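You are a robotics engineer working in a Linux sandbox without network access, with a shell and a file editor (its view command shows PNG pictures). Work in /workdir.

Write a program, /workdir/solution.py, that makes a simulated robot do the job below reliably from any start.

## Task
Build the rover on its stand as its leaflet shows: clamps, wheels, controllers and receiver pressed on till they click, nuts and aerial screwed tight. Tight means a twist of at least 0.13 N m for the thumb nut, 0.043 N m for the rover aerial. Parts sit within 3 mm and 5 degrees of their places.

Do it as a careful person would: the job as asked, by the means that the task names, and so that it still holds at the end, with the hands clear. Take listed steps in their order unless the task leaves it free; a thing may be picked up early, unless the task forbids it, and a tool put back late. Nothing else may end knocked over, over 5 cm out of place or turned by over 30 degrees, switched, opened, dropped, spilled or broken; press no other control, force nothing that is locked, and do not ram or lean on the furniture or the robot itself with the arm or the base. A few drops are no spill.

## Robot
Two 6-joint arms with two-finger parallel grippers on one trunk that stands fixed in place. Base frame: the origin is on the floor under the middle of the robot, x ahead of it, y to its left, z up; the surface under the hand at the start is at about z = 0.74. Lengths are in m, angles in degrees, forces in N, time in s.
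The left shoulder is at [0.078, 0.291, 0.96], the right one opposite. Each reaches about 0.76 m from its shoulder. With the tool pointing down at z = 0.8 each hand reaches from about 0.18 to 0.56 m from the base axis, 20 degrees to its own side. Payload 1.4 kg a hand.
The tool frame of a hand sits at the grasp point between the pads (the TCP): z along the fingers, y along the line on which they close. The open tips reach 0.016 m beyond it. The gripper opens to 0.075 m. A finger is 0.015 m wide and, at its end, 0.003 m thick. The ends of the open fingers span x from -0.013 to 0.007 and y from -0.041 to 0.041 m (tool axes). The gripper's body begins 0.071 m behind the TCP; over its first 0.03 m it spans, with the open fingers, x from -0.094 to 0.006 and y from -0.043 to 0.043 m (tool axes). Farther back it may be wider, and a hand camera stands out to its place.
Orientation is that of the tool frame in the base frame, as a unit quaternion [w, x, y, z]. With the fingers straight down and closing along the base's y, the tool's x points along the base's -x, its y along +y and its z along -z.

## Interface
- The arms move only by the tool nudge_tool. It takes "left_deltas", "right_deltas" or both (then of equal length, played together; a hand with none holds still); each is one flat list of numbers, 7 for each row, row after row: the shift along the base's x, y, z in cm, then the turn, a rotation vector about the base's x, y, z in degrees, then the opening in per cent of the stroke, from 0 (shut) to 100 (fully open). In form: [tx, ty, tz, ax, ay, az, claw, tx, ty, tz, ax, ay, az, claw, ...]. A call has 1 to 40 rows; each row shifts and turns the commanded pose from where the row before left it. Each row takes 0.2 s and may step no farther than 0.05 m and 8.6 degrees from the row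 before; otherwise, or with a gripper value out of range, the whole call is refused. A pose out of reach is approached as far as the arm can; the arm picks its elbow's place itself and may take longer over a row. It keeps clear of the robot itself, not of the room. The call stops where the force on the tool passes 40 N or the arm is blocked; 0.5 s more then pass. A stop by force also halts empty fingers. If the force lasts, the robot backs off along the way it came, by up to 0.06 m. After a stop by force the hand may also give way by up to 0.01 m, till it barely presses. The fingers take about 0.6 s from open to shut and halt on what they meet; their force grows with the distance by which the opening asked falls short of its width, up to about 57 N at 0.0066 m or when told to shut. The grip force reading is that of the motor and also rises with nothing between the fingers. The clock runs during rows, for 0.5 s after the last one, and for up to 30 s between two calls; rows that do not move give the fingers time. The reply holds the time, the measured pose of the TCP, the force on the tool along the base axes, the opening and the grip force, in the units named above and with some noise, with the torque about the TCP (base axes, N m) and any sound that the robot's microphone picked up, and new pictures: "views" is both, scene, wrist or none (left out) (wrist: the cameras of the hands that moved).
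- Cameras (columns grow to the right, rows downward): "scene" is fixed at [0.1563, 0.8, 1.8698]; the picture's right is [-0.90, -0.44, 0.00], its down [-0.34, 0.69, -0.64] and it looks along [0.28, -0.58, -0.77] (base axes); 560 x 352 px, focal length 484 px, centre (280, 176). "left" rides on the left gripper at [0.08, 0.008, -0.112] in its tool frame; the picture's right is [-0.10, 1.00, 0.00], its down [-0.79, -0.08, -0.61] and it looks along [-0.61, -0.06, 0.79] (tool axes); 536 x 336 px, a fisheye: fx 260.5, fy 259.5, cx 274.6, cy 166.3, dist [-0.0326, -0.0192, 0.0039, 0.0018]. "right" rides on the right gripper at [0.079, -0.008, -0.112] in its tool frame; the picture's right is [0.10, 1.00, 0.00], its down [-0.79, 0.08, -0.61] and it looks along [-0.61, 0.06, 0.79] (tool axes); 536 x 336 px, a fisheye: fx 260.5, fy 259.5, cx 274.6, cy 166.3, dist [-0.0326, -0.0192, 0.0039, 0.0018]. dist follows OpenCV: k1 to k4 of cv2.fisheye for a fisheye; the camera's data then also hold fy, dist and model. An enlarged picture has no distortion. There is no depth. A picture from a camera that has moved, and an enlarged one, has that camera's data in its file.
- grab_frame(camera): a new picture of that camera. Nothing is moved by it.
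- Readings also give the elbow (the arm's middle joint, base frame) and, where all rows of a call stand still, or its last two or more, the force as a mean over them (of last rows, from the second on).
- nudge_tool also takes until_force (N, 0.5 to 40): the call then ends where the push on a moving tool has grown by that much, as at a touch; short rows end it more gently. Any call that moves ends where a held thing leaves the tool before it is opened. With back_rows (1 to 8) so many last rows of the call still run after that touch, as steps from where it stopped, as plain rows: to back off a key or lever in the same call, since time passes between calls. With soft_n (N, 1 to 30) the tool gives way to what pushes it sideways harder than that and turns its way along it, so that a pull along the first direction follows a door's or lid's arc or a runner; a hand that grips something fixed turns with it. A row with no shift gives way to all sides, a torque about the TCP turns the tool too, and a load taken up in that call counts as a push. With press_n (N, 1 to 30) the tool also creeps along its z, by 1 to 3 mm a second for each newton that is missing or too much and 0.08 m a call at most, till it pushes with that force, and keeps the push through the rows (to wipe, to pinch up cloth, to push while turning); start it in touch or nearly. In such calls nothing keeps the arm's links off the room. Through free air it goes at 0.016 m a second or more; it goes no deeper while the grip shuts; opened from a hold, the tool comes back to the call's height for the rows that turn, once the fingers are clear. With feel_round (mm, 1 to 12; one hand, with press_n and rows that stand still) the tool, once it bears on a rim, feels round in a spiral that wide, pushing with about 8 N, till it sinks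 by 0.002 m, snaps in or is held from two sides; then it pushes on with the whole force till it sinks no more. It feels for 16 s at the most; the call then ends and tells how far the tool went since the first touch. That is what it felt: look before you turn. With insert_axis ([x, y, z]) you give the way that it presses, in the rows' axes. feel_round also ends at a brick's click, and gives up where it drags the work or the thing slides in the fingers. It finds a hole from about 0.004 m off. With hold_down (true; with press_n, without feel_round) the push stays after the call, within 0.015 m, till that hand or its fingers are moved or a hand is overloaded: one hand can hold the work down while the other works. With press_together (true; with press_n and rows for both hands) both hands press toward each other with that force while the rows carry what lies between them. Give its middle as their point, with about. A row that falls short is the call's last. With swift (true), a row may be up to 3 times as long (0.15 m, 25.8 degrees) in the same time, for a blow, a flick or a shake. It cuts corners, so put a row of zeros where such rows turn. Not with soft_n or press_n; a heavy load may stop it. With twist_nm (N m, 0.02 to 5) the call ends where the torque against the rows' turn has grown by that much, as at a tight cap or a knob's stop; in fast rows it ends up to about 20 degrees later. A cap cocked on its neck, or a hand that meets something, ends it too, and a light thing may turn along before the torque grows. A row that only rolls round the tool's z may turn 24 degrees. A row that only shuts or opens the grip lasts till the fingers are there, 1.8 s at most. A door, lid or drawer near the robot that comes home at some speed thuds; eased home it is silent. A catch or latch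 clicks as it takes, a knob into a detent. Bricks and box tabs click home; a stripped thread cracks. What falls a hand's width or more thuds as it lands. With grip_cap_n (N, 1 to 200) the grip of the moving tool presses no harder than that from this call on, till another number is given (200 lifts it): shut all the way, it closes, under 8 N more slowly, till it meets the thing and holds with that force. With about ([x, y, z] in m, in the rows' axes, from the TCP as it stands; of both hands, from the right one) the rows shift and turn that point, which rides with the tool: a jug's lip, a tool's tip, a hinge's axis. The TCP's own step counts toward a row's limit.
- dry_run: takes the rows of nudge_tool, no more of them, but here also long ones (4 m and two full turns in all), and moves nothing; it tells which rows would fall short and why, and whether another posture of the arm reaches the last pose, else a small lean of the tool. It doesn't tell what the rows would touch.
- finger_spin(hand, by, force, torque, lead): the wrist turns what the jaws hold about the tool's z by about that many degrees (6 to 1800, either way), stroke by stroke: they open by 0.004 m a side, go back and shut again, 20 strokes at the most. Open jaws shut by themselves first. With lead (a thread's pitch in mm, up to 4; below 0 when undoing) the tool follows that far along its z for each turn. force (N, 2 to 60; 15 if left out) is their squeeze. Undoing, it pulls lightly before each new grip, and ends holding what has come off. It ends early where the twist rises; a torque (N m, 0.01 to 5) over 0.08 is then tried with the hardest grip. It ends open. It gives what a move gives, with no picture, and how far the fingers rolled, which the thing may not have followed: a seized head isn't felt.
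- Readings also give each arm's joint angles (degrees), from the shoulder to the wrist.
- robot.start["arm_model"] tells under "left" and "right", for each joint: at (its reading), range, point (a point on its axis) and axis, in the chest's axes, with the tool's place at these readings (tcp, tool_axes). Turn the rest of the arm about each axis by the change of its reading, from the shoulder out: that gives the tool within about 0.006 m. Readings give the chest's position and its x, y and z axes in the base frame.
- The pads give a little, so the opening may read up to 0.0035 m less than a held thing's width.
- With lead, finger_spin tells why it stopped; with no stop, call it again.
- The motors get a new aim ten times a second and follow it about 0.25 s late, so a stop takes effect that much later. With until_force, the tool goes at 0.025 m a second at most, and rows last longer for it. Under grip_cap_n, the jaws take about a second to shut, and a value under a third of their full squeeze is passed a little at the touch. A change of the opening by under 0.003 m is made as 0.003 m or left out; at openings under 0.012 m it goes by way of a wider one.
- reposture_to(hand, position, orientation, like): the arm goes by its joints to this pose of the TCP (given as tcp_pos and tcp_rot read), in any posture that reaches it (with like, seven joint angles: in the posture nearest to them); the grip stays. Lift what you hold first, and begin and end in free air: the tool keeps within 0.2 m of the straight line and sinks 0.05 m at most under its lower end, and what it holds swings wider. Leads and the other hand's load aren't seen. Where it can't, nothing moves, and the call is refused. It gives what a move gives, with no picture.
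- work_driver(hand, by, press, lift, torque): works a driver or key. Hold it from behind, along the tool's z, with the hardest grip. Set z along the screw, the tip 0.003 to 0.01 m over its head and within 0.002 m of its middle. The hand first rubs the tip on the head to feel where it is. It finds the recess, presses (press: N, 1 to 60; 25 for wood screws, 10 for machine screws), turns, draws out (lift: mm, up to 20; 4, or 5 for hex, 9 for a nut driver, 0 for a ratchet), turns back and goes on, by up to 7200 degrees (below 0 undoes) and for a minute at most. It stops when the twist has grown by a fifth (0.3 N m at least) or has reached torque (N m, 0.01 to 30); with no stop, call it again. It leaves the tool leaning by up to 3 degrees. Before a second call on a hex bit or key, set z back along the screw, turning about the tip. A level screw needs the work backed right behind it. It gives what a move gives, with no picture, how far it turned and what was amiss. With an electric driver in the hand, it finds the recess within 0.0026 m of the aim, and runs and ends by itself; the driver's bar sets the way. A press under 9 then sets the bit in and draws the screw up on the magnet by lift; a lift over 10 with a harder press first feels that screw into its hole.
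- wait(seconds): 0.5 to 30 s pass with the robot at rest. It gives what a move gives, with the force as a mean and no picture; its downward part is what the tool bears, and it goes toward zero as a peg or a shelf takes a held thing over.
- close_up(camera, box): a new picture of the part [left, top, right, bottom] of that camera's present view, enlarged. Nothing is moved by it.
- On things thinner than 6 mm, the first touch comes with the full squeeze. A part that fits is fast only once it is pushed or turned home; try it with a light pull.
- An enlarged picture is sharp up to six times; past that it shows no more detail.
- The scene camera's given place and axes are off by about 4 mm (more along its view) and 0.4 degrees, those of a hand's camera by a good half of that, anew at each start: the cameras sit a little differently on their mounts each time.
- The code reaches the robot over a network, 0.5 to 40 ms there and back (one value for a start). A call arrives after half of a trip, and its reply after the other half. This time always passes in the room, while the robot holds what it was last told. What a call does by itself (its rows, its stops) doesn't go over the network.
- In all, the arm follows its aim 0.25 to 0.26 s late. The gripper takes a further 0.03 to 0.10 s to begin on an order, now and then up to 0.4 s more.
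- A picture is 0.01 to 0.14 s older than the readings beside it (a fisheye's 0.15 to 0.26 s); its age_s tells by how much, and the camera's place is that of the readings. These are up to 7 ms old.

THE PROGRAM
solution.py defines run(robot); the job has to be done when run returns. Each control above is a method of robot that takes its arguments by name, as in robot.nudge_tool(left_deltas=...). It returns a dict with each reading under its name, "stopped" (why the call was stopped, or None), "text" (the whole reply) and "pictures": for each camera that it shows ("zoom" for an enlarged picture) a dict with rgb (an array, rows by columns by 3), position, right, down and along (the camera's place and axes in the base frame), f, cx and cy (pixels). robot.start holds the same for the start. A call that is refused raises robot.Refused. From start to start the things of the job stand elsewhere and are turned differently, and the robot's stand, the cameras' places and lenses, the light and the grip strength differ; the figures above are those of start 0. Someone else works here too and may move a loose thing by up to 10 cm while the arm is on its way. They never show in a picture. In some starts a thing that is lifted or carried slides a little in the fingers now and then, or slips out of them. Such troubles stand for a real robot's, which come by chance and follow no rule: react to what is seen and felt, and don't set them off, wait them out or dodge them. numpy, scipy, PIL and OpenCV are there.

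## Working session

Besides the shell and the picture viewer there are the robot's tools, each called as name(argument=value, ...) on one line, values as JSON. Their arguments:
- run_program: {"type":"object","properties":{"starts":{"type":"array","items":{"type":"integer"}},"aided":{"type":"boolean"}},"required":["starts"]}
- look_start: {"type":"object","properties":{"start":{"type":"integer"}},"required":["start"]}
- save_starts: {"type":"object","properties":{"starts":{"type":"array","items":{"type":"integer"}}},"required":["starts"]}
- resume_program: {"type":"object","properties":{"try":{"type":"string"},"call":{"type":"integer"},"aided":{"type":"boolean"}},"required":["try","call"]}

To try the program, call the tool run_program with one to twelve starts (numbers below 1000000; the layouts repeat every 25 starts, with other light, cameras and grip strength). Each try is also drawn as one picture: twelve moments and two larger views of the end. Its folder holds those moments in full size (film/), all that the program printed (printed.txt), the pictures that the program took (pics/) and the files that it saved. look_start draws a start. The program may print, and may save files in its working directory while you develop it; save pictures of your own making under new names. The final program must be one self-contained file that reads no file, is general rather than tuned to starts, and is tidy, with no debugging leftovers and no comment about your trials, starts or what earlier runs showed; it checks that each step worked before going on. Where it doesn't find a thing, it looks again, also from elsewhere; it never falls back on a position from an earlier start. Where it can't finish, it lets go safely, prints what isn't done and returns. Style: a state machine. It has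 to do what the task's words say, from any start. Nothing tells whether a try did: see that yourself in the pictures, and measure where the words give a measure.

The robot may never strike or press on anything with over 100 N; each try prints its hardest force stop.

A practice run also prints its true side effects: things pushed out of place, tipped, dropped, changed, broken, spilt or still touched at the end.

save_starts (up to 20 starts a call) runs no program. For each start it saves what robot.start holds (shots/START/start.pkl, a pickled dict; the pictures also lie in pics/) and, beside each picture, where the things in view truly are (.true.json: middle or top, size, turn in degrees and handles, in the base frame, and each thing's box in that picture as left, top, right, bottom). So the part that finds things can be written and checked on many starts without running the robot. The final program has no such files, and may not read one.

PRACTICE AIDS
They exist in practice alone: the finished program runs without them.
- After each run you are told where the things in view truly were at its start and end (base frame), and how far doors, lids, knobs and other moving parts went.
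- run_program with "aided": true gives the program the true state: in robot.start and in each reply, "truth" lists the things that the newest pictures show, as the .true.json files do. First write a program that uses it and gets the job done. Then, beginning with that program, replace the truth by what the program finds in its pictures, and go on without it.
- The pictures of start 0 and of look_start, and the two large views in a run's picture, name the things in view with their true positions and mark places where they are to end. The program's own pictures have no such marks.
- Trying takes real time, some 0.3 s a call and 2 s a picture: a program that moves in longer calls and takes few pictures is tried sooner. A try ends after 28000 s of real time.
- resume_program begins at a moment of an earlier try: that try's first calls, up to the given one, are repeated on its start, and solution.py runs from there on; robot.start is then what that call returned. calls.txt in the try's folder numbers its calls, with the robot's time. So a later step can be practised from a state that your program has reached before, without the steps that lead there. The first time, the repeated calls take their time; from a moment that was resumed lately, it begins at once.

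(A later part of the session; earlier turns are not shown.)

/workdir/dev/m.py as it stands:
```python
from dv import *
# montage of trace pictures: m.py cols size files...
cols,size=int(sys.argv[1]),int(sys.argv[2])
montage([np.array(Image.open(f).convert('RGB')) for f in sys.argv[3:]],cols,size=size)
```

```bash
cd /workdir; grep -h -E "TEXT|KEY" runs/017_start3/log.txt | head -50; grep -v -E "TEXT|KEY|see (chassis|motor|fingers)" runs/017_start3/log.txt | sed -n '20,400p' | cut -c1-170 | awk '/STATE plan 4/{p=1} p' | head -150
```

```text
[1 3s]    TEXT t: 3.0
[1 3s]    TEXT left_tcp_pos: [0.1605, 0.3016, 1.0831]
[1 3s]    TEXT left_tcp_rot: [0.302, -0.003, 0.953, 0.001]
[1 3s]    TEXT left_wrist_force: [-0.6, -0.8, 0.5]
[1 3s]    TEXT left_torque: [0.05, -0.02, 0.05]
[1 3s]    TEXT left_grip_width: 0.075
[1 3s]    TEXT left_finger_force: 0.0
[1 3s]    TEXT left_joint angles: [-1.2, -50.1, 0.0, 109.7, 85.3, 89.5, -0.7]
[1 3s]    TEXT left_elbow: [-0.1219, 0.296, 1.1289]
[1 3s]    TEXT right_tcp_pos: [0.2807, -0.4344, 0.9824]
[1 3s]    TEXT right_tcp_rot: [0.001, 0.0, 1.0, -0.006]
[1 3s]    TEXT right_wrist_force: [-1.0, -0.1, 0.5]
[1 3s]    TEXT right_torque: [-0.02, 0.02, 0.01]
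[1 3s]    TEXT right_grip_width: 0.075
[1 3s]    TEXT right_finger_force: 0.0
[1 3s]    TEXT right_joint angles: [-26.6, 5.0, 0.0, 98.9, 75.8, 90.6, -26.6]
[1 3s]    TEXT right_elbow: [0.0982, -0.3189, 1.2229]
[1 3s]    TEXT left joints allow a turn about the tool's z of: [30.0, -30.0]
[1 3s]    TEXT chest position: [-0.0001, 0.0001, 0.9598]
[1 3s]    TEXT chest axes: [[1.0, 0.0, 0.0], [0.0, 1.0, 0.0], [0.0, 0.0, 1.0]]
[1 3s]    KEY stopped None
[1 3s]    KEY text t: 3.0
[1 3s]    KEY t 3.0
[1 3s]    KEY left_tcp_pos [0.1605, 0.3016, 1.0831]
[1 3s]    KEY left_tcp_rot [0.302, -0.003, 0.953, 0.001]
[1 3s]    KEY left_wrist_force [-0.6, -0.8, 0.5]
[1 3s]    KEY left_torque [0.05, -0.02, 0.05]
[1 3s]    KEY left_grip_width 0.075
[1 3s]    KEY left_finger_force 0.0
[1 3s]    KEY left_joint angles [-1.2, -50.1, 0.0, 109.7, 85.3, 89.5, -0.7]
[1 3s]    KEY left_elbow [-0.1219, 0.296, 1.1289]
[1 3s]    KEY right_tcp_pos [0.2807, -0.4344, 0.9824]
[1 3s]    KEY right_tcp_rot [0.001, 0.0, 1.0, -0.006]
[1 3s]    KEY right_wrist_force [-1.0, -0.1, 0.5]
[1 3s]    KEY right_torque [-0.02, 0.02, 0.01]
[1 3s]    KEY right_grip_width 0.075
[1 3s]    KEY right_finger_force 0.0
[1 3s]    KEY right_joint angles [-26.6, 5.0, 0.0, 98.9, 75.8, 90.6, -26.6]
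[1 3s]    KEY right_elbow [0.0982, -0.3189, 1.2229]
[1 3s]    KEY left joints allow a turn about the tool's z of [30.0, -30.0]
[1 3s]    KEY chest position [-0.0001, 0.0001, 0.9598]
[1 3s]    KEY chest axes [[1.0, 0.0, 0.0], [0.0, 1.0, 0.0], [0.0, 0.0, 1.0]]
[1 3s]    KEY truth [{'name': 'gear motor', 'centre': [0.349, 0.1, 0.75], 'size': [0.02, 0.02, 0.057], 'yaw': 85.0, 'til
[1 3s]    KEY pictures {}
[2 6s]    TEXT right joints allow a turn about the tool's z of: [30.0, -30.0]
[2 6s]    KEY right joints allow a turn about the tool's z of [30.0, -30.0]
[3 6s]    TEXT 3.48 times; it has an f, cx and cy of its own
[3 6s]    KEY 3.48 times; it has an f, cx and cy of its own 
[11 25s]    TEXT left_mean force: [-3.5, 1.79, -0.4]
[11 25s]    TEXT right_mean force: [0.01, -0.62, 0.77]
[111 183s] STATE plan 4 clamp
[111 183s]    ROUTE right 8.4 staged 2.13 [ 576.09 -226.95  747.81]
[111 183s] STATE inspect 4 clamp
[113 204s]   see holder found 0.78 surprise 1.9 moved [-0.17 -0.15 -3.24  2.09 -8.95 -0.63]
[113 204s]   see aerial found 0.94 surprise 0.7 moved [-0.1   0.28 -0.63 -1.36  5.2  -1.04]
[113 204s]   see receiver found 0.0 surprise 0.0 moved [0. 0. 0. 0. 0. 0.]
[113 204s]   see nut found 0.84 surprise 0.7 moved [-0.16 -0.1  -1.3  -1.05 -1.56 -0.63]
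[113 204s]   see clamp found 0.86 surprise 2.6 moved [-1.05  0.39 -0.44 -2.75  2.08  3.67]
[113 204s] STATE plan 4 clamp
[113 204s]    ROUTE right 8.4 staged 2.34 [ 573.34 -224.87  751.48]
[113 204s] STATE take 4 clamp
[116 220s]   see clamp found 0.79 surprise 5.5 moved [ 1.46 -1.01  0.08  0.04 -4.45  1.62]
[119 224s]    grip 8.0 for 8.4 [ 0.05  0.09  0.11  0.04 -0.75 -1.94]
[122 227s]   see clamp found 1.0 surprise 0.3 moved [ 0.   -0.29  0.06  0.12  0.15  0.34]
[122 227s] STATE stage 4 clamp
[124 231s]   see clamp found 0.98 surprise 2.9 moved [-0.22  0.18 -0.28  0.38 -1.34 -0.06]
[129 238s] STATE plan 4 clamp
[129 238s]    ROUTE right 8.4  1.15 [ 399.33 -304.56  748.01]
[129 238s] STATE inspect 4 clamp
[131 244s]   see wheel found 0.61 surprise 2.9 moved [ 0.79 -0.27  1.07 -1.32  1.39 -4.13]
[131 244s]   see clamp found 0.94 surprise 2.4 moved [-0.17 -0.3   0.39 -2.26  2.01 -0.98]
[131 244s] STATE plan 4 clamp
[131 244s]    ROUTE right 8.4  1.49 [ 397.07 -302.55  746.87]
[131 244s] STATE take 4 clamp
[134 249s]   see clamp found 0.83 surprise 0.7 moved [-0.11 -0.14 -0.19  0.95 -1.3  -0.17]
[139 254s]    grip 8.0 for 8.4 [-0.11 -0.07  0.    1.5  -0.08  0.45]
[142 257s]   see clamp found 0.88 surprise 1.8 moved [ 0.22 -0.08 -0.45 -0.04  0.82 -0.65]
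[142 257s] STATE fit 4 clamp
[144 263s]   see clamp found 0.99 surprise 1.7 moved [ 0.07 -0.83 -0.58  0.54 -0.41  0.24]
[144 263s]    aim 26.9 [-1.67  0.61  0.  ] room 26.07 4.61
[146 265s]   see clamp found 0.87 surprise 0.2 moved [-0.16 -0.19  0.4  -0.16  0.09 -0.02]
[146 265s]    aim 9.12 [-1.71  2.54  0.  ] room 26.01 3.71
[148 268s]      advance -1.16 [0.17 0.69 0.  ]
[151 269s]   see clamp found 0.91 surprise 0.5 moved [-0.04 -0.09  0.67  0.05 -0.39 -0.11]
[151 269s]    aim -2.79 [ 0.5  -0.36  0.  ] room 25.76 2.71
[154 274s] STATE check 4 clamp
[155 274s]   see clamp found 0.73 surprise 11.7 moved [ 5.02 -5.55  2.97  1.24  0.24 -4.85]
[155 274s]    MISFIT clamp [ 3.1   0.51 -0.23] 4.16
[155 274s] STATE fasten 4 clamp
[161 290s]      press 4.17 [-0.2   0.01 -0.05 -0.25 -0.4   1.31] [ 1.8 -0.5  4.2]
[162 291s]      press 8.33 [ 0.23  0.22  0.02 -0.48  0.67 -0.54] [ 0.9 -1.8  8.2]
[163 292s]      press 12.5 [ 0.39  0.82 -0.08 -2.02  1.01 -2.05] [ 1.5 -2.2 12.4]
[166 297s] STATE check 4 clamp
[167 297s]   see clamp found 0.9 surprise 6.8 moved [-1.27 -2.74 -1.12  2.35 -2.12 -0.82]
[167 297s]    MISFIT clamp [ 2.36 -2.1  -0.82] 3.02
[167 297s] STATE fasten 4 clamp
[172 303s]      press 4.17 [-0.18 -0.27 -0.05 -0.56 -0.21  1.43] [ 2.8 -1.   4.7]
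[173 304s]      press 8.33 [-0.09 -0.03 -0.12 -1.36  0.04 -0.02] [ 3.1 -1.8  7.8]
[174 306s]      press 12.5 [ 0.27  0.77 -0.09 -2.68  0.7  -2.44] [ 0.6 -0.5 11.9]
[177 310s] STATE check 4 clamp
[178 310s]   see clamp found 0.9 surprise 5.6 moved [-1.08 -2.34 -0.97  2.07 -1.92 -0.56]
[178 310s]    MISFIT clamp [ 2.08 -1.9  -0.56] 2.58
[178 310s] STATE fasten 4 clamp
[184 317s]      press 4.17 [-0.19 -0.42  0.06  0.12  0.29  1.  ] [-0.8  0.1  4. ]
[185 318s]      press 8.33 [ 0.08 -0.03  0.16 -0.43  0.91 -0.41] [-1.7  0.4  7.7]
[186 320s]      press 12.5 [ 0.45  0.49  0.18 -1.75  1.16 -2.24] [ 5.3 -1.9 11.8]
[189 324s] STATE check 4 clamp
[190 324s]   see clamp found 0.9 surprise 6.0 moved [-1.04 -2.3  -1.04  2.15 -2.04 -0.5 ]
[190 324s]    MISFIT clamp [ 2.17 -2.02 -0.51] 2.52
[190 324s] STATE plan 4 clamp
[190 324s] STATE drag 4 clamp
[192 358s]   see clamp found 0.96 surprise 8.1 moved [-0.8  -0.56 -0.01 -0.03  1.07 -1.17]
[194 362s]    dragged [ 0.16  2.68  0.3  15.41  0.72  0.84] [ 0.    0.    0.   30.03 -1.07 -0.73]
[195 364s] STATE search 4 clamp
[197 366s]   see round found 0.0 surprise 0.0 moved [0. 0. 0. 0. 0. 0.]
[197 366s]    found clamp [450.02 238.94 747.4 ] 0.89
[197 366s] STATE plan 4 clamp
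[197 366s] STATE drag 4 clamp
[199 399s]   see clamp found 0.95 surprise 16.4 moved [-0.91 -0.7   0.1   1.7  -0.49 -2.3 ]
[199 399s] STATE plan 4 clamp
[199 399s] STATE drag 4 clamp
[201 414s]   see clamp found 0.96 surprise 10.7 moved [-0.87 -0.69 -0.11 -1.57 -1.62 -1.16]
[203 417s]    dragged [ 0.17  2.76  0.07 17.64  1.59  0.73] [ 0.    0.    0.   31.57  1.62 -1.14]
[204 419s] STATE search 4 clamp
[206 422s]   see round found 0.0 surprise 0.0 moved [0. 0. 0. 0. 0. 0.]
[206 422s]    found clamp [467.04 237.23 747.45] 0.91
[206 422s] STATE plan 4 clamp
[206 422s] STATE drag 4 clamp
[208 454s]   see clamp found 0.96 surprise 17.7 moved [-1.   -0.48 -0.03  1.1  -0.07 -2.52]
[208 454s] STATE plan 4 clamp
[208 454s] STATE drag 4 clamp
[210 468s]   see clamp found 0.96 surprise 8.6 moved [-0.8  -0.57  0.12 -1.19 -0.83 -1.19]
[212 472s]    dragged [-0.95  1.76 -0.15 12.61 13.03  0.8 ] [ 0.    0.    0.   24.17 20.12 -1.34]
[213 474s] STATE search 4 clamp
[215 476s]   see round found 0.0 surprise 0.0 moved [0. 0. 0. 0. 0. 0.]
[215 476s]    found clamp [478.12 246.49 747.48] 0.89
[215 476s] STATE plan 4 clamp
[215 476s] STATE drag 4 clamp
[217 508s]   see clamp found 0.95 surprise 16.4 moved [-0.96 -0.74  0.09  1.33 -0.92 -2.15]
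[217 508s] STATE plan 4 clamp
[217 508s] STATE drag 4 clamp
[219 525s]   see clamp found 0.96 surprise 8.9 moved [-0.84 -0.62 -0.02 -1.41 -0.3  -1.07]
[221 529s]    dragged [-1.01  1.69 -0.16 15.57 13.54  0.92] [ 0.    0.    0.   24.39 19.58 -1.08]
[222 531s] STATE search 4 clamp
[224 533s]   see round found 0.0 surprise 0.0 moved [0. 0. 0. 0. 0. 0.]
[224 533s]    found clamp [491.71 258.3  747.45] 0.9
[224 533s] STATE plan 4 clamp
[224 533s] STATE drag 4 clamp
[226 566s]   see clamp found 0.96 surprise 14.2 moved [-0.99 -0.61 -0.05  1.71 -0.96 -1.93]
[226 566s] STATE plan 4 clamp
[226 566s] STATE drag 4 clamp
[228 581s]   see clamp found 0.93 surprise 3.8 moved [-0.38 -0.14 -0.09 -1.7  -1.24 -1.09]
[230 585s]    dragged [-1.21  0.97 -0.17  8.98 20.81  1.  ] [ 0.    0.    0.   16.7  27.22 -0.84]
[231 587s] STATE search 4 clamp
[233 589s]   see round found 0.0 surprise 0.0 moved [0. 0. 0. 0. 0. 0.]
[233 589s]    found clamp [501.07 273.43 747.53] 0.87
[233 589s] STATE plan 4 clamp
[233 589s] STATE drag 4 clamp
[235 622s]   see clamp found 0.98 surprise 13.2 moved [-0.95 -0.67  0.07  1.16 -0.83 -1.8 ]
[235 622s] STATE plan 4 clamp
[235 622s] STATE drag 4 clamp
[237 637s]   see clamp found 0.92 surprise 2.6 moved [-0.4  -0.15 -0.15 -1.05 -0.78 -0.85]
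[239 642s]    dragged [-0.92  2.29  0.   12.01 14.37  0.44] [ 0.    0.    0.   24.03 20.06 -0.95]
[240 643s] STATE search 4 clamp
[242 646s]   see round found 0.0 surprise 0.0 moved [0. 0. 0. 0. 0. 0.]
[242 646s]    found clamp [514.81 284.29 747.54] 0.89
[242 646s] STATE plan 4 clamp
[242 646s] STATE drag 4 clamp
[244 678s]   see clamp found 0.96 surprise 12.5 moved [-1.02 -0.5  -0.    0.89  0.05 -1.73]
[244 678s] STATE plan 4 clamp
[244 678s] STATE drag 4 clamp
[246 711s]   see clamp found 0.92 surprise 2.9 moved [-0.36 -0.21 -0.12 -0.92 -1.94 -0.8 ]
[248 715s]    dragged [-0.74  1.63  0.   12.49 16.23  0.71] [ 0.    0.    0.   23.9  21.22 -0.93]
[249 717s] STATE search 4 clamp
[251 720s]   see round found 0.0 surprise 0.0 moved [0. 0. 0. 0. 0. 0.]
[251 720s]    found clamp [528.52 295.46 747.55] 0.87
[251 720s] STATE plan 4 clamp
[251 720s] STATE drag 4 clamp
[253 750s]   see clamp found 0.96 surprise 11.2 moved [-0.99 -0.59  0.14  0.82  0.51 -1.41]
[253 750s] STATE plan 4 clamp
[253 750s] STATE drag 4 clamp
[255 783s]   see clamp found 0.91 surprise 3.4 moved [-0.45 -0.17 -0.25 -0.93 -2.08 -0.78]
[257 787s]    dragged [-0.67  1.56  0.01 12.54 16.08  0.94] [ 0.    0.    0.   23.91 21.37 -0.63]
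[258 789s] STATE search 4 clamp
[260 792s]   see round found 0.0 surprise 0.0 moved [0. 0. 0. 0. 0. 0.]
[260 792s]    found clamp [542.48 306.5  747.57] 0.88
[260 792s] STATE plan 4 clamp
[260 792s] STATE drag 4 clamp
[262 824s]   see clamp found 0.91 surprise 9.6 moved [-0.86 -0.66  0.11  0.21 -1.05 -1.27]
[262 824s] STATE plan 4 clamp
[262 824s] STATE drag 4 clamp
[264 857s]   see clamp found 0.92 surprise 2.6 moved [-0.39 -0.33 -0.13 -0.57 -0.93 -0.71]
[266 861s]    dragged [-0.35  2.01  0.16 16.66  8.99  0.82] [ 0.    0.    0.   28.76 11.19 -0.56]
[267 863s] STATE finish 4 clamp
```

```bash
cd /workdir; grep -i -E "sound|click|thud|hear" runs/017_*/log.txt | head -20; echo; for n in 9 10 5; do echo == $n; grep -v -E "TEXT|KEY|see (chassis|motor|fingers)" runs/017_start$n/log.txt | cut -c1-150 | awk '/STATE fit [45] clamp/{p=1} p' | grep -v "see " | head -42; done; tail -20 runs/017_start3/calls.txt | cut -c1-200
```

```text
runs/017_start4/log.txt:[276 496s]    TEXT heard: snap
runs/017_start4/log.txt:[276 496s]    KEY heard snap
runs/017_start5/log.txt:[142 221s]    TEXT heard: snap
runs/017_start5/log.txt:[142 221s]    KEY heard snap
runs/017_start9/log.txt:[90 159s]    TEXT heard: snap
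runs/017_start9/log.txt:[90 159s]    KEY heard snap

== 9
[64 114s] STATE fit 5 clamp
[66 121s]    aim 32.86 [0.96 3.77 0.  ] room 18.5 4.55
[68 123s]    aim 10.48 [-0.81  0.36  0.  ] room 17.99 4.36
[70 126s]      advance 2.01 [ 0.29 -0.16  0.  ]
[71 127s]      advance -1.05 [0.09 0.75 0.  ]
[74 129s]    aim -2.75 [-1.24 -0.04  0.  ] room 18.06 3.48
[77 134s] STATE check 5 clamp
[80 140s]    MISFIT clamp [ 1.6  -1.21 -0.38] 2.8
[80 140s] STATE fasten 5 clamp
[86 154s]      press 4.5 [ 0.07 -0.14  0.28  0.    0.94  2.53] [-9.5 -3.   4.8]
[87 155s]      press 9.0 [ 0.19  0.01  0.17 -0.23  0.8   1.73] [ 1.  -1.2 10.5]
[88 157s]      press 13.5 [ 0.18  0.13  0.04 -0.7   0.4   0.54] [-1.5  0.3 13.9]
[89 158s]      press 18.0 [ 0.05  0.57  0.08 -1.32  0.25 -0.55] [-1.7 -0.1 18. ]
[90 159s]      press 22.5 [-0.22  0.76  0.12 -3.02 -1.01 -2.95] [ 0.4  1.2 22.1]
[93 164s] STATE check 5 clamp
[94 164s]    MISFIT clamp [ 0.69  0.24 -0.46] 2.61
[94 164s] STATE fasten 5 clamp
[99 170s]      press 4.5 [ 0.27 -0.18  0.11  1.1   1.06  1.52] [-7.1 -1.2  5.1]
[100 172s]      press 9.0 [0.05 0.24 0.01 0.85 0.74 0.32] [-5.5 -1.5  7.9]
[101 173s]      press 13.5 [ 0.16  0.27 -0.02  0.03  0.73 -0.58] [-5.1 -1.8 12. ]
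[102 174s]      press 18.0 [ 0.    0.35  0.04 -0.09  0.38 -1.27] [ 1.4 -0.3 18. ]
[103 176s]      press 22.5 [-0.17  0.53  0.18 -1.54 -0.47 -2.85] [-1.5  0.6 21.9]
[106 180s] STATE check 5 clamp
[107 180s]    MISFIT clamp [ 0.59  0.2  -0.31] 2.56
[107 180s] STATE fasten 5 clamp
[112 186s]      press 4.5 [-0.18  0.06 -0.01  0.07 -0.34  1.51] [0.4 0.2 5.8]
[113 188s]      press 9.0 [-0.48  0.34 -0.03 -0.34 -0.84  0.32] [-7.  -1.7  9.1]
[114 189s]      press 13.5 [-0.34  0.26  0.1  -0.83 -0.68 -0.46] [ 0.4  0.8 13. ]
[115 191s]      press 18.0 [-0.43  0.6   0.11 -1.61 -0.84 -1.58] [-1.4 -1.2 17. ]
[116 192s]      press 22.5 [-0.48  0.82  0.1  -2.73 -1.19 -2.98] [-0.5  0.9 21.4]
[119 196s] STATE check 5 clamp
[120 196s]    MISFIT clamp [ 0.66  0.23 -0.43] 2.62
[120 196s] STATE plan 5 clamp
[120 196s] STATE drag 5 clamp
[122 230s] STATE plan 5 clamp
[122 230s] STATE drag 5 clamp
[126 243s]    dragged [ 0.03  3.05 -0.23 17.16 -0.32  1.69] [ 0.    0.    0.   31.12 -1.24 -1.49]
[127 245s] STATE search 5 clamp
[129 247s]    found clamp [ 456.31 -313.19  747.43] 0.8
[129 247s] STATE plan 5 clamp
[129 247s] STATE drag 5 clamp
[131 277s] STATE plan 5 clamp
== 10
[66 116s] STATE fit 4 clamp
[68 122s]    aim 32.76 [-1.39 -0.66  0.  ] room 24.37 5.57
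[70 124s]    aim 10.48 [-1.14 -1.26  0.  ] room 21.64 3.39
[73 127s]      advance 0.01 [0.19 0.16 0.  ]
[76 129s]    aim -5.77 [-0.55  0.62  0.  ] room 20.54 2.82
[79 134s] STATE check 4 clamp
[80 134s]    MISFIT clamp [-0.7   0.3  -1.15] 11.97
[80 134s] STATE fasten 4 clamp
[89 154s]      press 4.5 [ 0.66 -2.38 -0.27  8.62  1.52 14.64] [10.8  4.3  3.4]
[92 158s] STATE check 4 clamp
[93 158s]    MISFIT clamp [ 1.99  0.77 -2.81] 8.49
[93 158s] STATE fasten 4 clamp
[99 165s]      press 4.5 [-0.26  0.02 -0.07 -1.36 -1.17  0.54] [-1.2 -0.8  4.6]
[100 166s]      press 9.0 [-0.47  0.49 -0.23 -2.56 -1.95 -0.34] [0.1 0.1 9.2]
[101 168s]      press 13.5 [-0.74  0.77 -0.23 -3.68 -2.8  -1.1 ] [ 2.7  0.9 15.3]
[104 172s] STATE check 4 clamp
[105 172s]    MISFIT clamp [  6.1  -11.29  -4.29] 11.09
[105 172s] STATE plan 4 clamp
[105 172s] STATE drag 4 clamp
[109 188s]    dragged [  -0.72    4.09   -0.2     3.77 -116.62  -20.12] [   0.      0.      0.     20.29 -117.8     2.55]
[110 190s] STATE search 4 clamp
[112 193s]    found clamp [ 656.4  -154.42  747.46] 0.49
[112 193s] STATE plan 4 clamp
[112 193s] STATE drag 4 clamp
[114 196s] STATE search 4 clamp
[128 203s]    found clamp [ 690.26 -142.91  747.79] 0.79
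[128 203s] STATE plan 4 clamp
[128 203s] STATE drag 4 clamp
[130 209s] STATE plan 4 clamp
[130 209s] STATE drag 4 clamp
[134 220s]    dragged [  0.64  -0.7    0.6  -26.74 -45.32   0.11] [  0.     0.     0.   -27.54 -52.96  -0.41]
[135 222s] STATE search 4 clamp
[137 226s]    found clamp [ 675.16 -185.92  747.08] 0.9
[137 226s] STATE plan 4 clamp
[137 226s]    ROUTE right 8.4 staged 3.41 [ 675.16 -185.92  747.08]
[137 226s] STATE inspect 4 clamp
[139 232s] STATE plan 4 clamp
[139 232s]    ROUTE right 8.4 staged 2.91 [ 669.66 -187.37  747.42]
[139 232s] STATE take 4 clamp
[144 242s]    grip 7.8 for 8.4 [ 0.23 -0.19 -0.03  0.87  0.95  0.42]
[147 245s] STATE stage 4 clamp
[154 256s] STATE plan 4 clamp
== 5
[117 183s] STATE fit 5 clamp
[119 189s]    aim 38.01 [ 2.1  -0.99  0.  ] room 10.83 3.48
[121 191s]    aim 11.99 [1.21 1.29 0.  ] room 10.16 3.36
[123 194s]      advance 2.58 [1.15 0.03 0.  ]
[124 196s]      advance 1.83 [ 0.79 -0.09  0.  ]
[125 196s]      pushed  -3.27 [-0.03 -1.67  0.  ]
[128 198s]    aim -2.65 [-0.29 -0.73  0.  ] room 10.77 3.46
[131 203s] STATE check 5 clamp
[132 203s]    MISFIT clamp [ 0.73 -1.   -0.06] 6.91
[132 203s] STATE fasten 5 clamp
[138 216s]      press 4.57 [ 0.12  0.26  0.23 -0.13  0.6   2.78] [-1.5 -0.2  5.3]
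[139 217s]      press 9.14 [ 0.16  0.14  0.32 -0.43  0.48  2.09] [2.8 1.1 9.9]
[140 218s]      press 13.71 [ 0.15  0.13  0.32 -0.79  0.34  1.78] [ 4.2  1.1 14.1]
[141 220s]      press 18.29 [ 0.13  0.5   0.39 -1.1   0.47  0.93] [-0.9 -0.4 18.2]
[142 221s]      press 22.86 [ 0.19  0.4   0.2  -1.63  0.44 -0.56] [ 2.1 -0.1 22.7]
[143 222s]      press 27.43 [ 0.04  1.08  0.23 -3.39  0.07 -2.34] [-1.8 -0.2 26.2]
[144 224s]      press 32.0 [-0.13  1.51  0.29 -5.2  -0.66 -7.01] [-0.5  1.3 29.1]
[147 228s] STATE check 5 clamp
[148 228s]    MISFIT clamp [ 0.57  0.38 -0.49] 2.23
[148 228s] STATE fasten 5 clamp
[153 235s]      press 4.57 [-0.11  0.18  0.2   0.05 -0.52  1.81] [-2.1 -1.2  5.3]
[154 236s]      press 9.14 [-0.06  0.08  0.17 -0.32 -0.56  1.13] [1.1 0.2 9.4]
[155 238s]      press 13.71 [ 0.02  0.24  0.07 -0.61 -0.86  0.62] [-1.   0.9 13.2]
[156 239s]      press 18.29 [ 0.01  0.23  0.1  -0.78 -0.95  0.1 ] [ 1.3  0.6 17.7]
[157 240s]      press 22.86 [ 0.02  0.23  0.05 -1.15 -1.06 -0.39] [ 1.8  0.  22.3]
[158 242s]      press 27.43 [-0.24  0.86  0.12 -3.14 -1.72 -2.28] [-0.5 -1.  26. ]
[159 243s]      press 32.0 [-0.39  1.55  0.11 -5.   -1.64 -6.87] [-0.8 -1.9 28.9]
[162 248s] STATE check 5 clamp
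[163 248s]    MISFIT clamp [ 0.54  0.37 -0.44] 2.21
[163 248s] STATE fasten 5 clamp
[168 254s]      press 4.57 [ 0.08  0.38  0.09 -1.69 -0.62  1.76] [-0.9 -0.4  4.2]
[169 256s]      press 9.14 [ 0.07  0.38  0.18 -2.17 -0.82  1.07] [-0.8 -0.1  9.8]
[170 257s]      press 13.71 [ 0.04  0.73  0.31 -2.34 -0.68  0.53] [-1.  -0.6 13.6]
[171 258s]      press 18.29 [-0.    0.58  0.1  -2.87 -0.55  0.22] [ 4.8  0.5 18.3]
[172 260s]      press 22.86 [-0.01  0.58  0.13 -3.22 -0.66 -0.57] [-0.3  0.4 22.1]
[173 261s]      press 27.43 [-0.27  1.22  0.19 -4.95 -1.43 -2.45] [-1.2 -1.6 26.2]
[174 262s]      press 32.0 [-0.4   1.54  0.2  -6.83 -2.13 -7.09] [ 0.1  0.3 29.1]
[177 267s] STATE check 5 clamp
[178 267s]    MISFIT clamp [ 0.41  0.27 -0.19] 1.92
[178 267s] STATE plan 5 clamp
[178 267s] STATE drag 5 clamp
[182 284s]    dragged [  0.14   1.48   0.1  -97.26 -75.4   -5.33] [  0.     0.     0.   -92.26 -76.68   0.91]
251 719.6 s close_up
252 750.4 s nudge_tool
253 750.4 s close_up
254 783.3 s nudge_tool
255 783.3 s close_up
256 785.1 s nudge_tool
257 787.4 s nudge_tool
258 789.4 s nudge_tool
259 791.9 s nudge_tool
260 791.9 s close_up
261 824.0 s nudge_tool
262 824.0 s close_up
263 856.9 s nudge_tool
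264 856.9 s close_up
265 858.5 s nudge_tool
266 860.9 s nudge_tool
267 862.8 s nudge_tool
268 863.9 s nudge_tool
269 866.1 s nudge_tool
270 870.8 s nudge_tool
```

```bash
cd /workdir; python dev/m.py 3 520 runs/017_start3/tr/0151_clamp.jpg runs/017_start3/tr/0155_clamp.jpg runs/017_start3/tr/0155_chassis.jpg runs/017_start3/tr/0167_clamp.jpg runs/017_start3/tr/0167_chassis.jpg runs/017_start3/tr/0190_clamp.jpg
```

```text
(no output)
```

View /tmp/a.png

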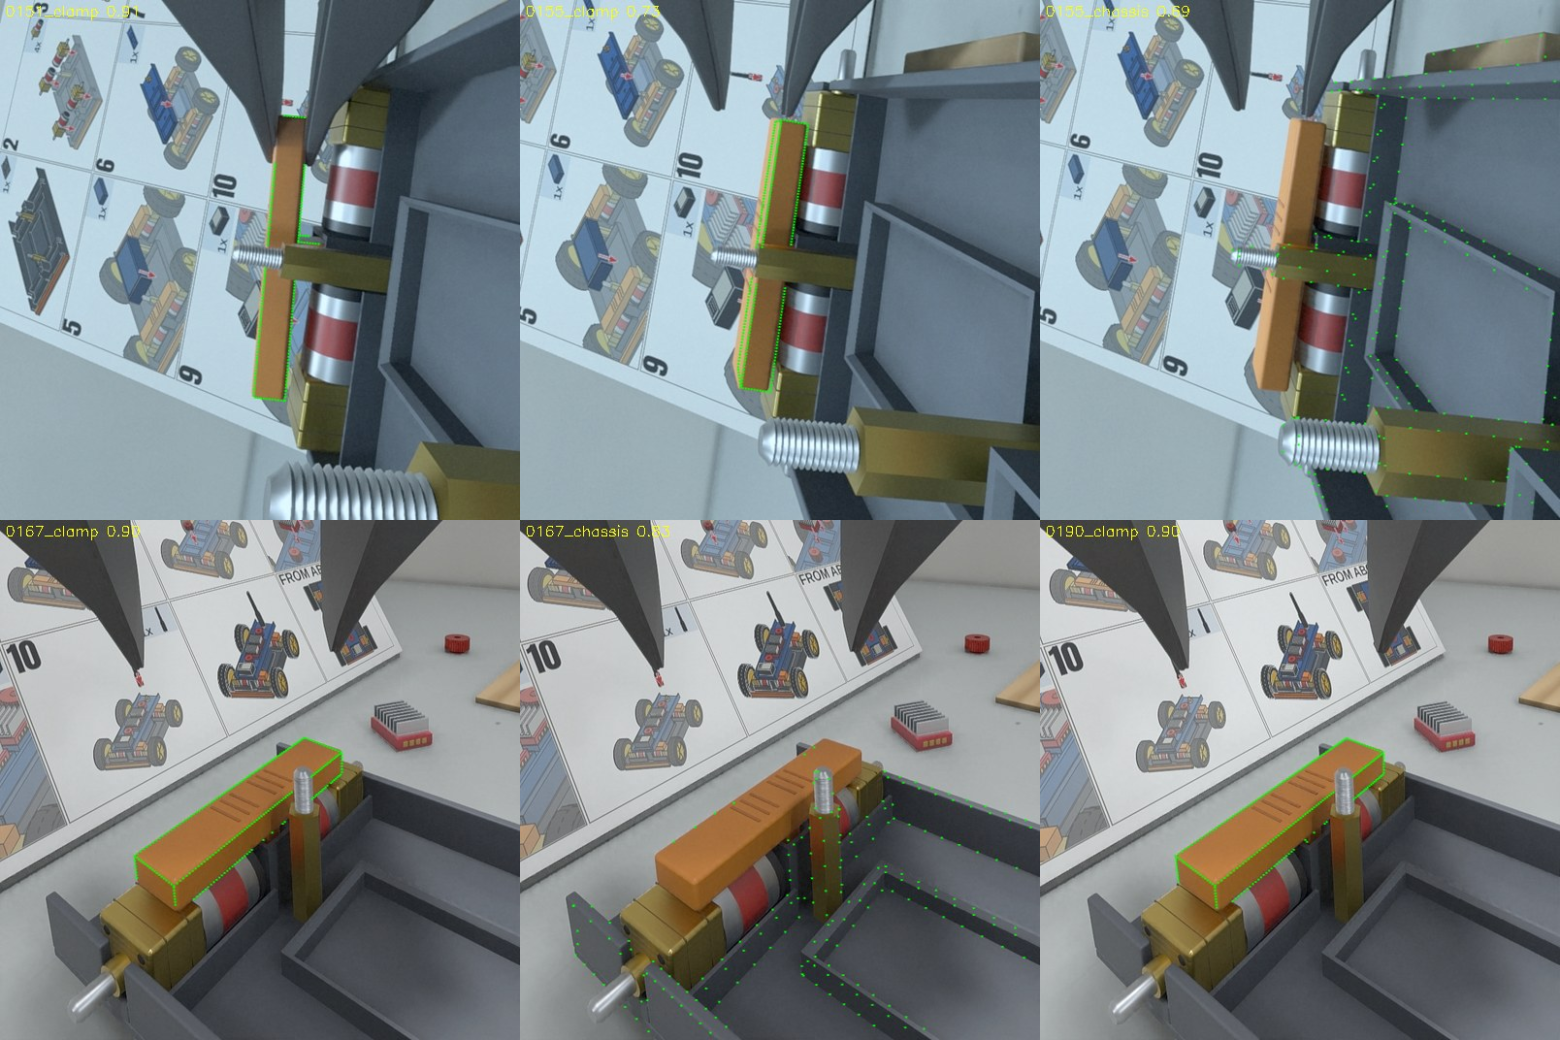

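```bash
cd /workdir; grep -v -E "TEXT [^h]|KEY|see (chassis|motor|fingers)" runs/017_start4/log.txt | cut -c1-190 | awk '/STATE plan 11/{p=1} p' | grep -v "see " | head -190
```

```text
[53 96s] STATE plan 11 deck
[53 96s]    ROUTE right 52.0  0.69 [ 590.27 -394.73  739.97]
[53 96s] STATE inspect 11 deck
[55 101s] STATE plan 11 deck
[55 101s]    ROUTE right 52.0  0.23 [ 589.88 -396.57  741.48]
[55 101s] STATE take 11 deck
[63 110s]    grip 51.1 for 52.0 [-0.11 -0.39 -0.16 -0.24 -0.45  0.46]
[66 113s] STATE fit 11 deck
[68 118s]    aim 38.1 [-2.18 -0.4   0.  ] room 35.54 25.75
[70 121s]    aim 15.95 [-1.07  0.41  0.  ] room 35.65 25.44
[75 126s]      advance 2.42 [-2.03 -0.65  0.  ]
[76 127s]      advance -0.21 [-0.36  0.35  0.  ]
[79 129s]    aim 0.53 [0.09 0.18 0.  ] room 35.57 24.62
[82 134s] STATE check 11 deck
[83 134s]    MISFIT deck [0.25 0.23 0.54] 0.21
[83 134s] STATE choose 11 deck
[83 134s] STATE plan 12 nut
[83 134s]    ROUTE right 19.6  0.32 [ 567.09 -514.66  739.96]
[83 134s] STATE inspect 12 nut
[85 140s] STATE plan 12 nut
[85 140s]    ROUTE right 19.6  0.32 [ 567.53 -518.27  741.66]
[85 140s] STATE take 12 nut
[90 147s]    grip 18.7 for 19.6 [-0.09 -0.19  0.05  0.4  -0.55 -0.64]
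[93 150s] STATE fit 12 nut
[95 156s]    aim 34.3 [-0.1   2.81 -0.01] room 37.47 4.88
[97 158s]    aim 8.18 [ 1.11  3.58 -0.01] room 39.5 5.09
[101 163s]      advance 0.07 [ 0.02  0.68 -0.  ]
[104 164s]    aim 0.46 [-0.96 -0.44  0.  ] room 37.36 4.13
[108 171s] STATE check 12 nut
[109 171s]    MISFIT nut [-1.8  -0.67  5.37] 0.09
[109 171s] STATE fasten 12 nut
[113 184s]    ARC left 8 54.75 4.6
[116 189s]    stroke grip 10 w 19.1 9.8 at [ 0.43  0.81 -4.15] end 14 15 [ 0.12 -0.08  0.03 -0.52  1.17 -4.71] T [ 0.01 -0.03  0.11] None
[118 195s]      left 1965.0
[122 201s]    stroke grip 10 w 18.7 10.7 at [-0.84 -1.16  1.77] end 14 15 [-0.2  -0.22  0.36 -0.15 -0.47  0.54] T [ 0.   -0.01  0.05] None
[124 206s]      left 1860.0
[126 211s]    stroke grip 10 w 19.1 13.7 at [ 1.09  1.51 -0.29] end 14 15 [ 0.2  -0.02  0.48 -0.13 -2.   -1.32] T [ 0.01 -0.02  0.09] None
[128 216s]      left 1755.0
[131 222s]    stroke grip 10 w 18.7 10.9 at [-0.55 -0.3   1.02] end 14 15 [ 0.08  0.2  -0.12 -0.28 -0.17 -0.75] T [ 0.07 -0.11  0.11] None
[133 227s]      left 1650.0
[135 232s]    stroke grip 10 w 18.7 11.2 at [1.24 1.13 0.09] end 14 15 [ 0.02 -0.27  0.22  0.28 -1.69 -0.17] T [0.06 0.09 0.09] None
[137 237s]      left 1545.0
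[140 242s]    stroke grip 10 w 19.1 7.3 at [-0.49 -1.09 -2.41] end 14 15 [ 0.3   0.68  0.4  -0.17  0.13 -3.56] T [ 0.05 -0.09  0.1 ] None
[142 247s]      left 1440.0
[144 252s]    stroke grip 10 w 18.7 9.1 at [ 0.08 -0.33  1.09] end 14 15 [-0.02  0.6   0.31 -0.59 -1.69 -0.24] T [ 0.05 -0.06  0.11] None
[146 257s]      left 1335.0
[149 263s]    stroke grip 10 w 18.7 12.2 at [-0.52  0.31  0.08] end 14 15 [ 0.02  0.31  0.1  -1.   -2.79 -0.71] T [ 0.14 -0.07 -0.04] None
[151 268s]      left 1230.0
[153 272s]    stroke grip 10 w 19.1 11.5 at [1.69 0.7  0.19] end 14 15 [ 0.04  0.17  0.18 -0.01 -2.78 -0.95] T [ 0.05 -0.04  0.06] None
[155 278s]      left 1125.0
[159 284s]    stroke grip 10 w 18.7 13.1 at [0.45 0.22 1.33] end 14 15 [-0.3   0.23  0.02 -1.12 -3.27 -0.24] T [-0.04 -0.1   0.09] None
[161 289s]      left 1020.0
[163 294s]    stroke grip 10 w 19.1 8.3 at [ 0.88  0.23 -1.14] end 14 15 [ 0.1   0.26  0.5  -0.03 -1.76 -2.37] T [ 0.   -0.04  0.09] None
[165 299s]      left 915.0
[168 304s]    stroke grip 10 w 18.7 8.3 at [-0.85 -1.    2.69] end 14 15 [-0.36  0.48  0.16 -1.22 -1.36  0.92] T [ 0.04 -0.08  0.11] None
[170 309s]      left 810.0
[173 315s]    stroke grip 10 w 18.7 10.1 at [-0.27 -0.48  2.34] end 14 15 [-0.16  0.32 -0.19 -0.98 -4.09  1.83] T [ 0.02  0.06 -0.04] None
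[175 320s]      left 705.0
[178 326s]    stroke grip 10 w 18.7 13.6 at [ 0.71 -0.22  2.44] end 14 15 [-0.48 -0.08  0.17 -1.09 -1.95  1.03] T [-0.02 -0.02  0.09] None
[180 332s]      left 600.0
[183 338s]    stroke grip 10 w 18.7 11.2 at [0.08 0.2  2.09] end 14 15 [-0.16  0.33  0.17 -0.62 -1.86  0.24] T [-0.06 -0.05  0.07] None
[185 344s]      left 495.0
[188 350s]    stroke grip 10 w 19.1 11.2 at [-1.21  0.01 -5.12] end 14 15 [ 0.38  0.3   0.68 -1.86 -1.34 -6.18] T [-0.06 -0.04  0.05] None
[190 354s]      left 390.0
[194 362s]    stroke grip 50 w 17.9 55.1 at [ 0.45 -0.13  1.17] end 14 15 [-0.67  0.01  0.38 -0.6  -1.62 -0.58] T [-0.02 -0.07  0.06] None
[196 367s]      left 285.0
[199 374s]    stroke grip 50 w 18.3 54.8 at [-0.34 -0.05 -0.49] end 14 15 [-0.25 -0.05  0.17 -0.36 -0.32 -1.15] T [ 0.03 -0.09  0.07] None
[201 379s]      left 180.0
[204 385s]    stroke grip 50 w 18.3 55.6 at [ 0.6  -0.16 -0.45] end 14 15 [-0.39  0.11 -0.01 -0.35 -1.72 -1.84] T [-0.06 -0.1   0.06] None
[206 391s]      left 75.0
[210 396s]    stroke grip 50 w 18.3 55.0 at [0.4  0.05 0.18] end 14 15 [-0.34  0.34  0.24  0.07 -0.52 -1.31] T [ 0.12 -0.25  0.09] None
[212 402s]      left -30.0
[216 410s]    ! nudge_tool stopped: stopped in row 14 (left hand): the torque grew by the amount asked; the commanded pose is now the measured one
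[216 410s]    stroke grip 50 w 18.3 55.2 at [1.67 0.85 1.46] end 13 15 [-0.5   0.05  2.43  0.01 -1.79  0.71] T [0.16 0.05 0.02] stopped in row 14 (left hand): the torque grew by the amount a
[218 414s]      left -127.5
[222 418s]    ! nudge_tool stopped: stopped in row 2 (left hand): the torque grew by the amount asked; the commanded pose is now the measured one
[222 418s]    stroke grip 50 w 17.9 54.6 at [-2.21 -0.26 -0.6 ] end 0 15 [ 0.5  -0.03 -3.66 -2.1   0.51 -1.  ] T [-0.07 -0.02 -0.16] stopped in row 2 (left hand): the torque grew by the amou
[224 420s]      left -142.5
[225 422s] STATE check 12 nut
[226 422s]    MISFIT nut [-0.59  0.2   0.72] 0.13
[226 422s] STATE choose 12 nut
[226 422s] STATE plan 14 controller
[226 422s]    ROUTE right 26.9  0.35 [ 663.79 -185.96  739.97]
[226 422s] STATE inspect 14 controller
[229 432s] STATE plan 14 controller
[229 432s]    ROUTE right 26.9  0.35 [ 664.97 -185.46  740.49]
[229 432s] STATE take 14 controller
[238 442s]    grip 29.6 for 26.9 [-0.14 -0.22 -0.15  0.74 -0.85 -1.35]
[241 445s] STATE fit 14 controller
[243 449s]    aim 31.86 [ 0.57 -1.54  0.  ] room 35.81 3.79
[245 451s]    aim 6.91 [ 0.94 -1.41  0.  ] room 35.73 3.47
[251 458s]      dipped [-1.51 -1.13 -0.24]
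[252 460s]      cornered [1.82 3.15 2.76]
[253 461s]      flat [-0.3  -0.23 -0.22  3.99  1.37 -0.07]
[254 463s]      twisted [-0.18 -0.1  -0.29  2.89  0.53 -0.1 ]
[257 464s]    aim 2.56 [ 0.98 -0.26 -0.  ] room 26.34 2.85
[258 467s]      press 4.67 [ 0.08  0.59  0.21 -1.42  0.55 -2.15] [-6.6 -6.2  3.8]
[259 468s]      press 9.33 [ 0.22  1.    0.4  -2.32  1.3  -4.26] [3.  1.8 8.7]
[260 469s]      press 14.0 [ 0.05  1.23  0.55 -3.98  0.17 -7.5 ] [-5.9 -4.3 12.5]
[264 475s] STATE check 14 controller
[265 475s]    MISFIT controller [ 0.07 -0.07  2.27] 1.96
[265 475s] STATE fasten 14 controller
[273 492s]      press 4.0 [-0.3   0.2   0.36  0.6  -1.05  2.08] [ 1.9 -1.1  4.6]
[274 493s]      press 8.0 [-0.46  0.12  0.55 -0.16 -0.85  0.7 ] [ 1.9 -1.3  8.4]
[275 495s]      press 12.0 [-0.13  0.52  0.64 -0.56 -0.22 -0.73] [-1.6  1.3 11.3]
[276 496s]    TEXT heard: snap
[276 496s]      press 16.0 [ 0.21  0.92  0.63 -1.87  0.83 -2.68] [ 3.3 -2.1 15.2]
[279 500s] STATE check 14 controller
[280 500s]    MISFIT controller [-0.6   0.56  1.55] 1.34
[280 500s] STATE fasten 14 controller
[285 508s]      press 4.0 [-0.05  0.28  0.41  0.05 -0.97  0.26] [-8.   4.3  2.4]
[286 509s]      press 8.0 [ 0.17  0.25  0.5  -0.27 -0.47 -0.46] [-1.7  1.8  7.4]
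[287 510s]      press 12.0 [ 0.22  0.46  0.42 -1.17 -0.22 -1.67] [-6.2  3.5 11.1]
[288 512s]      press 16.0 [ 0.08  0.76  0.26 -2.91 -0.29 -2.78] [ 4.1 -2.3 15.2]
[291 516s] STATE check 14 controller
[292 516s]    MISFIT controller [-0.41  0.3   1.24] 1.24
[292 516s] STATE fasten 14 controller
[297 524s]      press 4.0 [-0.7  -0.3   0.63  1.06 -0.02  0.55] [ 2.8 -1.   4.1]
[298 525s]      press 8.0 [-0.23  0.07  0.64  0.86  0.21 -0.38] [-1.6  0.6  7.6]
[299 526s]      press 12.0 [-0.08  0.52  0.5  -0.02  0.31 -1.72] [-1.8  1.2 11.1]
[300 528s]      press 16.0 [-0.08  0.52  0.51 -1.51  1.11 -2.91] [ 1.6 -0.9 15.2]
[303 532s] STATE check 14 controller
[304 532s]    MISFIT controller [-0.47  0.34  1.32] 1.19
[304 532s] STATE plan 14 controller
[304 532s] STATE drag 14 controller
[307 571s] STATE plan 14 controller
[307 571s] STATE drag 14 controller
[311 608s]    dragged [ 0.54  4.34 -0.05 12.48 -0.49  1.34] [ 0.    0.    0.   32.3  -0.37 -0.88]
[312 610s] STATE search 14 controller
[314 612s]    found controller [ 387.53 -362.58  740.08] 0.6
[314 612s] STATE plan 14 controller
[314 612s] STATE drag 14 controller
[316 636s] STATE plan 14 controller
[316 636s] STATE drag 14 controller
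[320 673s]    dragged [ 0.52  3.62 -0.18 14.34  0.51  0.8 ] [ 0.    0.    0.   32.51 -0.53 -1.14]
[321 675s] STATE search 14 controller
[323 678s]    found controller [ 400.33 -362.59  740.16] 0.66
[323 678s] STATE plan 14 controller
[323 678s] STATE drag 14 controller
[325 702s] STATE plan 14 controller
[325 702s] STATE drag 14 controller
[329 739s]    dragged [ 0.53  2.71 -0.15 18.36 -0.69  1.22] [ 0.    0.    0.   32.53 -0.62 -0.97]
[330 741s] STATE search 14 controller
[332 743s]    found controller [ 417.82 -362.95  739.85] 0.62
[332 743s] STATE plan 14 controller
[332 743s] STATE drag 14 controller
[334 768s] STATE plan 14 controller
[334 768s] STATE drag 14 controller
[338 805s]    dragged [-1.41  0.35 -0.04  5.74 23.52  1.25] [ 0.    0.    0.    7.69 30.28 -1.13]
[339 806s] STATE search 14 controller
[341 809s]    found controller [ 422.54 -344.11  740.12] 0.61
[341 809s] STATE plan 14 controller
[341 809s] STATE drag 14 controller
[343 834s] STATE plan 14 controller
[343 834s] STATE drag 14 controller
[347 871s]    dragged [-1.98 -0.35 -0.14  0.89 22.03  1.5 ] [ 0.    0.    0.   -2.64 30.57 -1.02]
[348 873s] STATE search 14 controller
[350 875s]    found controller [ 421.26 -324.61  740.23] 0.61
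[350 875s] STATE plan 14 controller
[350 875s] STATE drag 14 controller
[352 901s] STATE plan 14 controller
[352 901s] STATE drag 14 controller
[356 938s]    dragged [-1.74 -0.12 -0.34 -0.38 21.65  1.42] [ 0.    0.    0.   -3.4  30.78 -0.54]
[357 940s] STATE search 14 controller
[359 942s]    found controller [ 420.27 -306.32  740.21] 0.66
[359 942s] STATE plan 14 controller
[359 942s] STATE drag 14 controller
[361 966s] STATE plan 14 controller
[361 966s] STATE drag 14 controller
[365 1003s]    dragged [-1.94 -0.27 -0.45 -0.52 18.36  1.05] [ 0.    0.    0.   -3.28 29.19 -0.96]
[366 1005s] STATE search 14 controller
[368 1007s]    found controller [ 419.14 -291.03  740.23] 0.67
[368 1007s] STATE plan 14 controller
[368 1007s] STATE drag 14 controller
[370 1032s] STATE plan 14 controller
[370 1032s] STATE drag 14 controller
[374 1070s]    dragged [-2.15 -0.31 -0.44 -1.37 17.52  1.45] [ 0.    0.    0.   -3.62 29.59 -0.22]
[375 1072s] STATE search 14 controller
[377 1074s]    found controller [ 418.84 -275.05  740.21] 0.65
[377 1074s] STATE plan 14 controller
[377 1074s] STATE drag 14 controller
[379 1106s] STATE plan 14 controller
[379 1106s] STATE drag 14 controller
[383 1144s]    dragged [-1.7   0.32 -0.21  2.94 22.72  1.24] [ 0.    0.    0.    6.7  31.87 -0.27]
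[384 1146s] STATE search 14 controller
[386 1148s]    found controller [ 420.72 -257.21  740.17] 0.5
[386 1148s] STATE plan 14 controller
[386 1148s] STATE drag 14 controller
[388 1180s] STATE finish 14 controller
```

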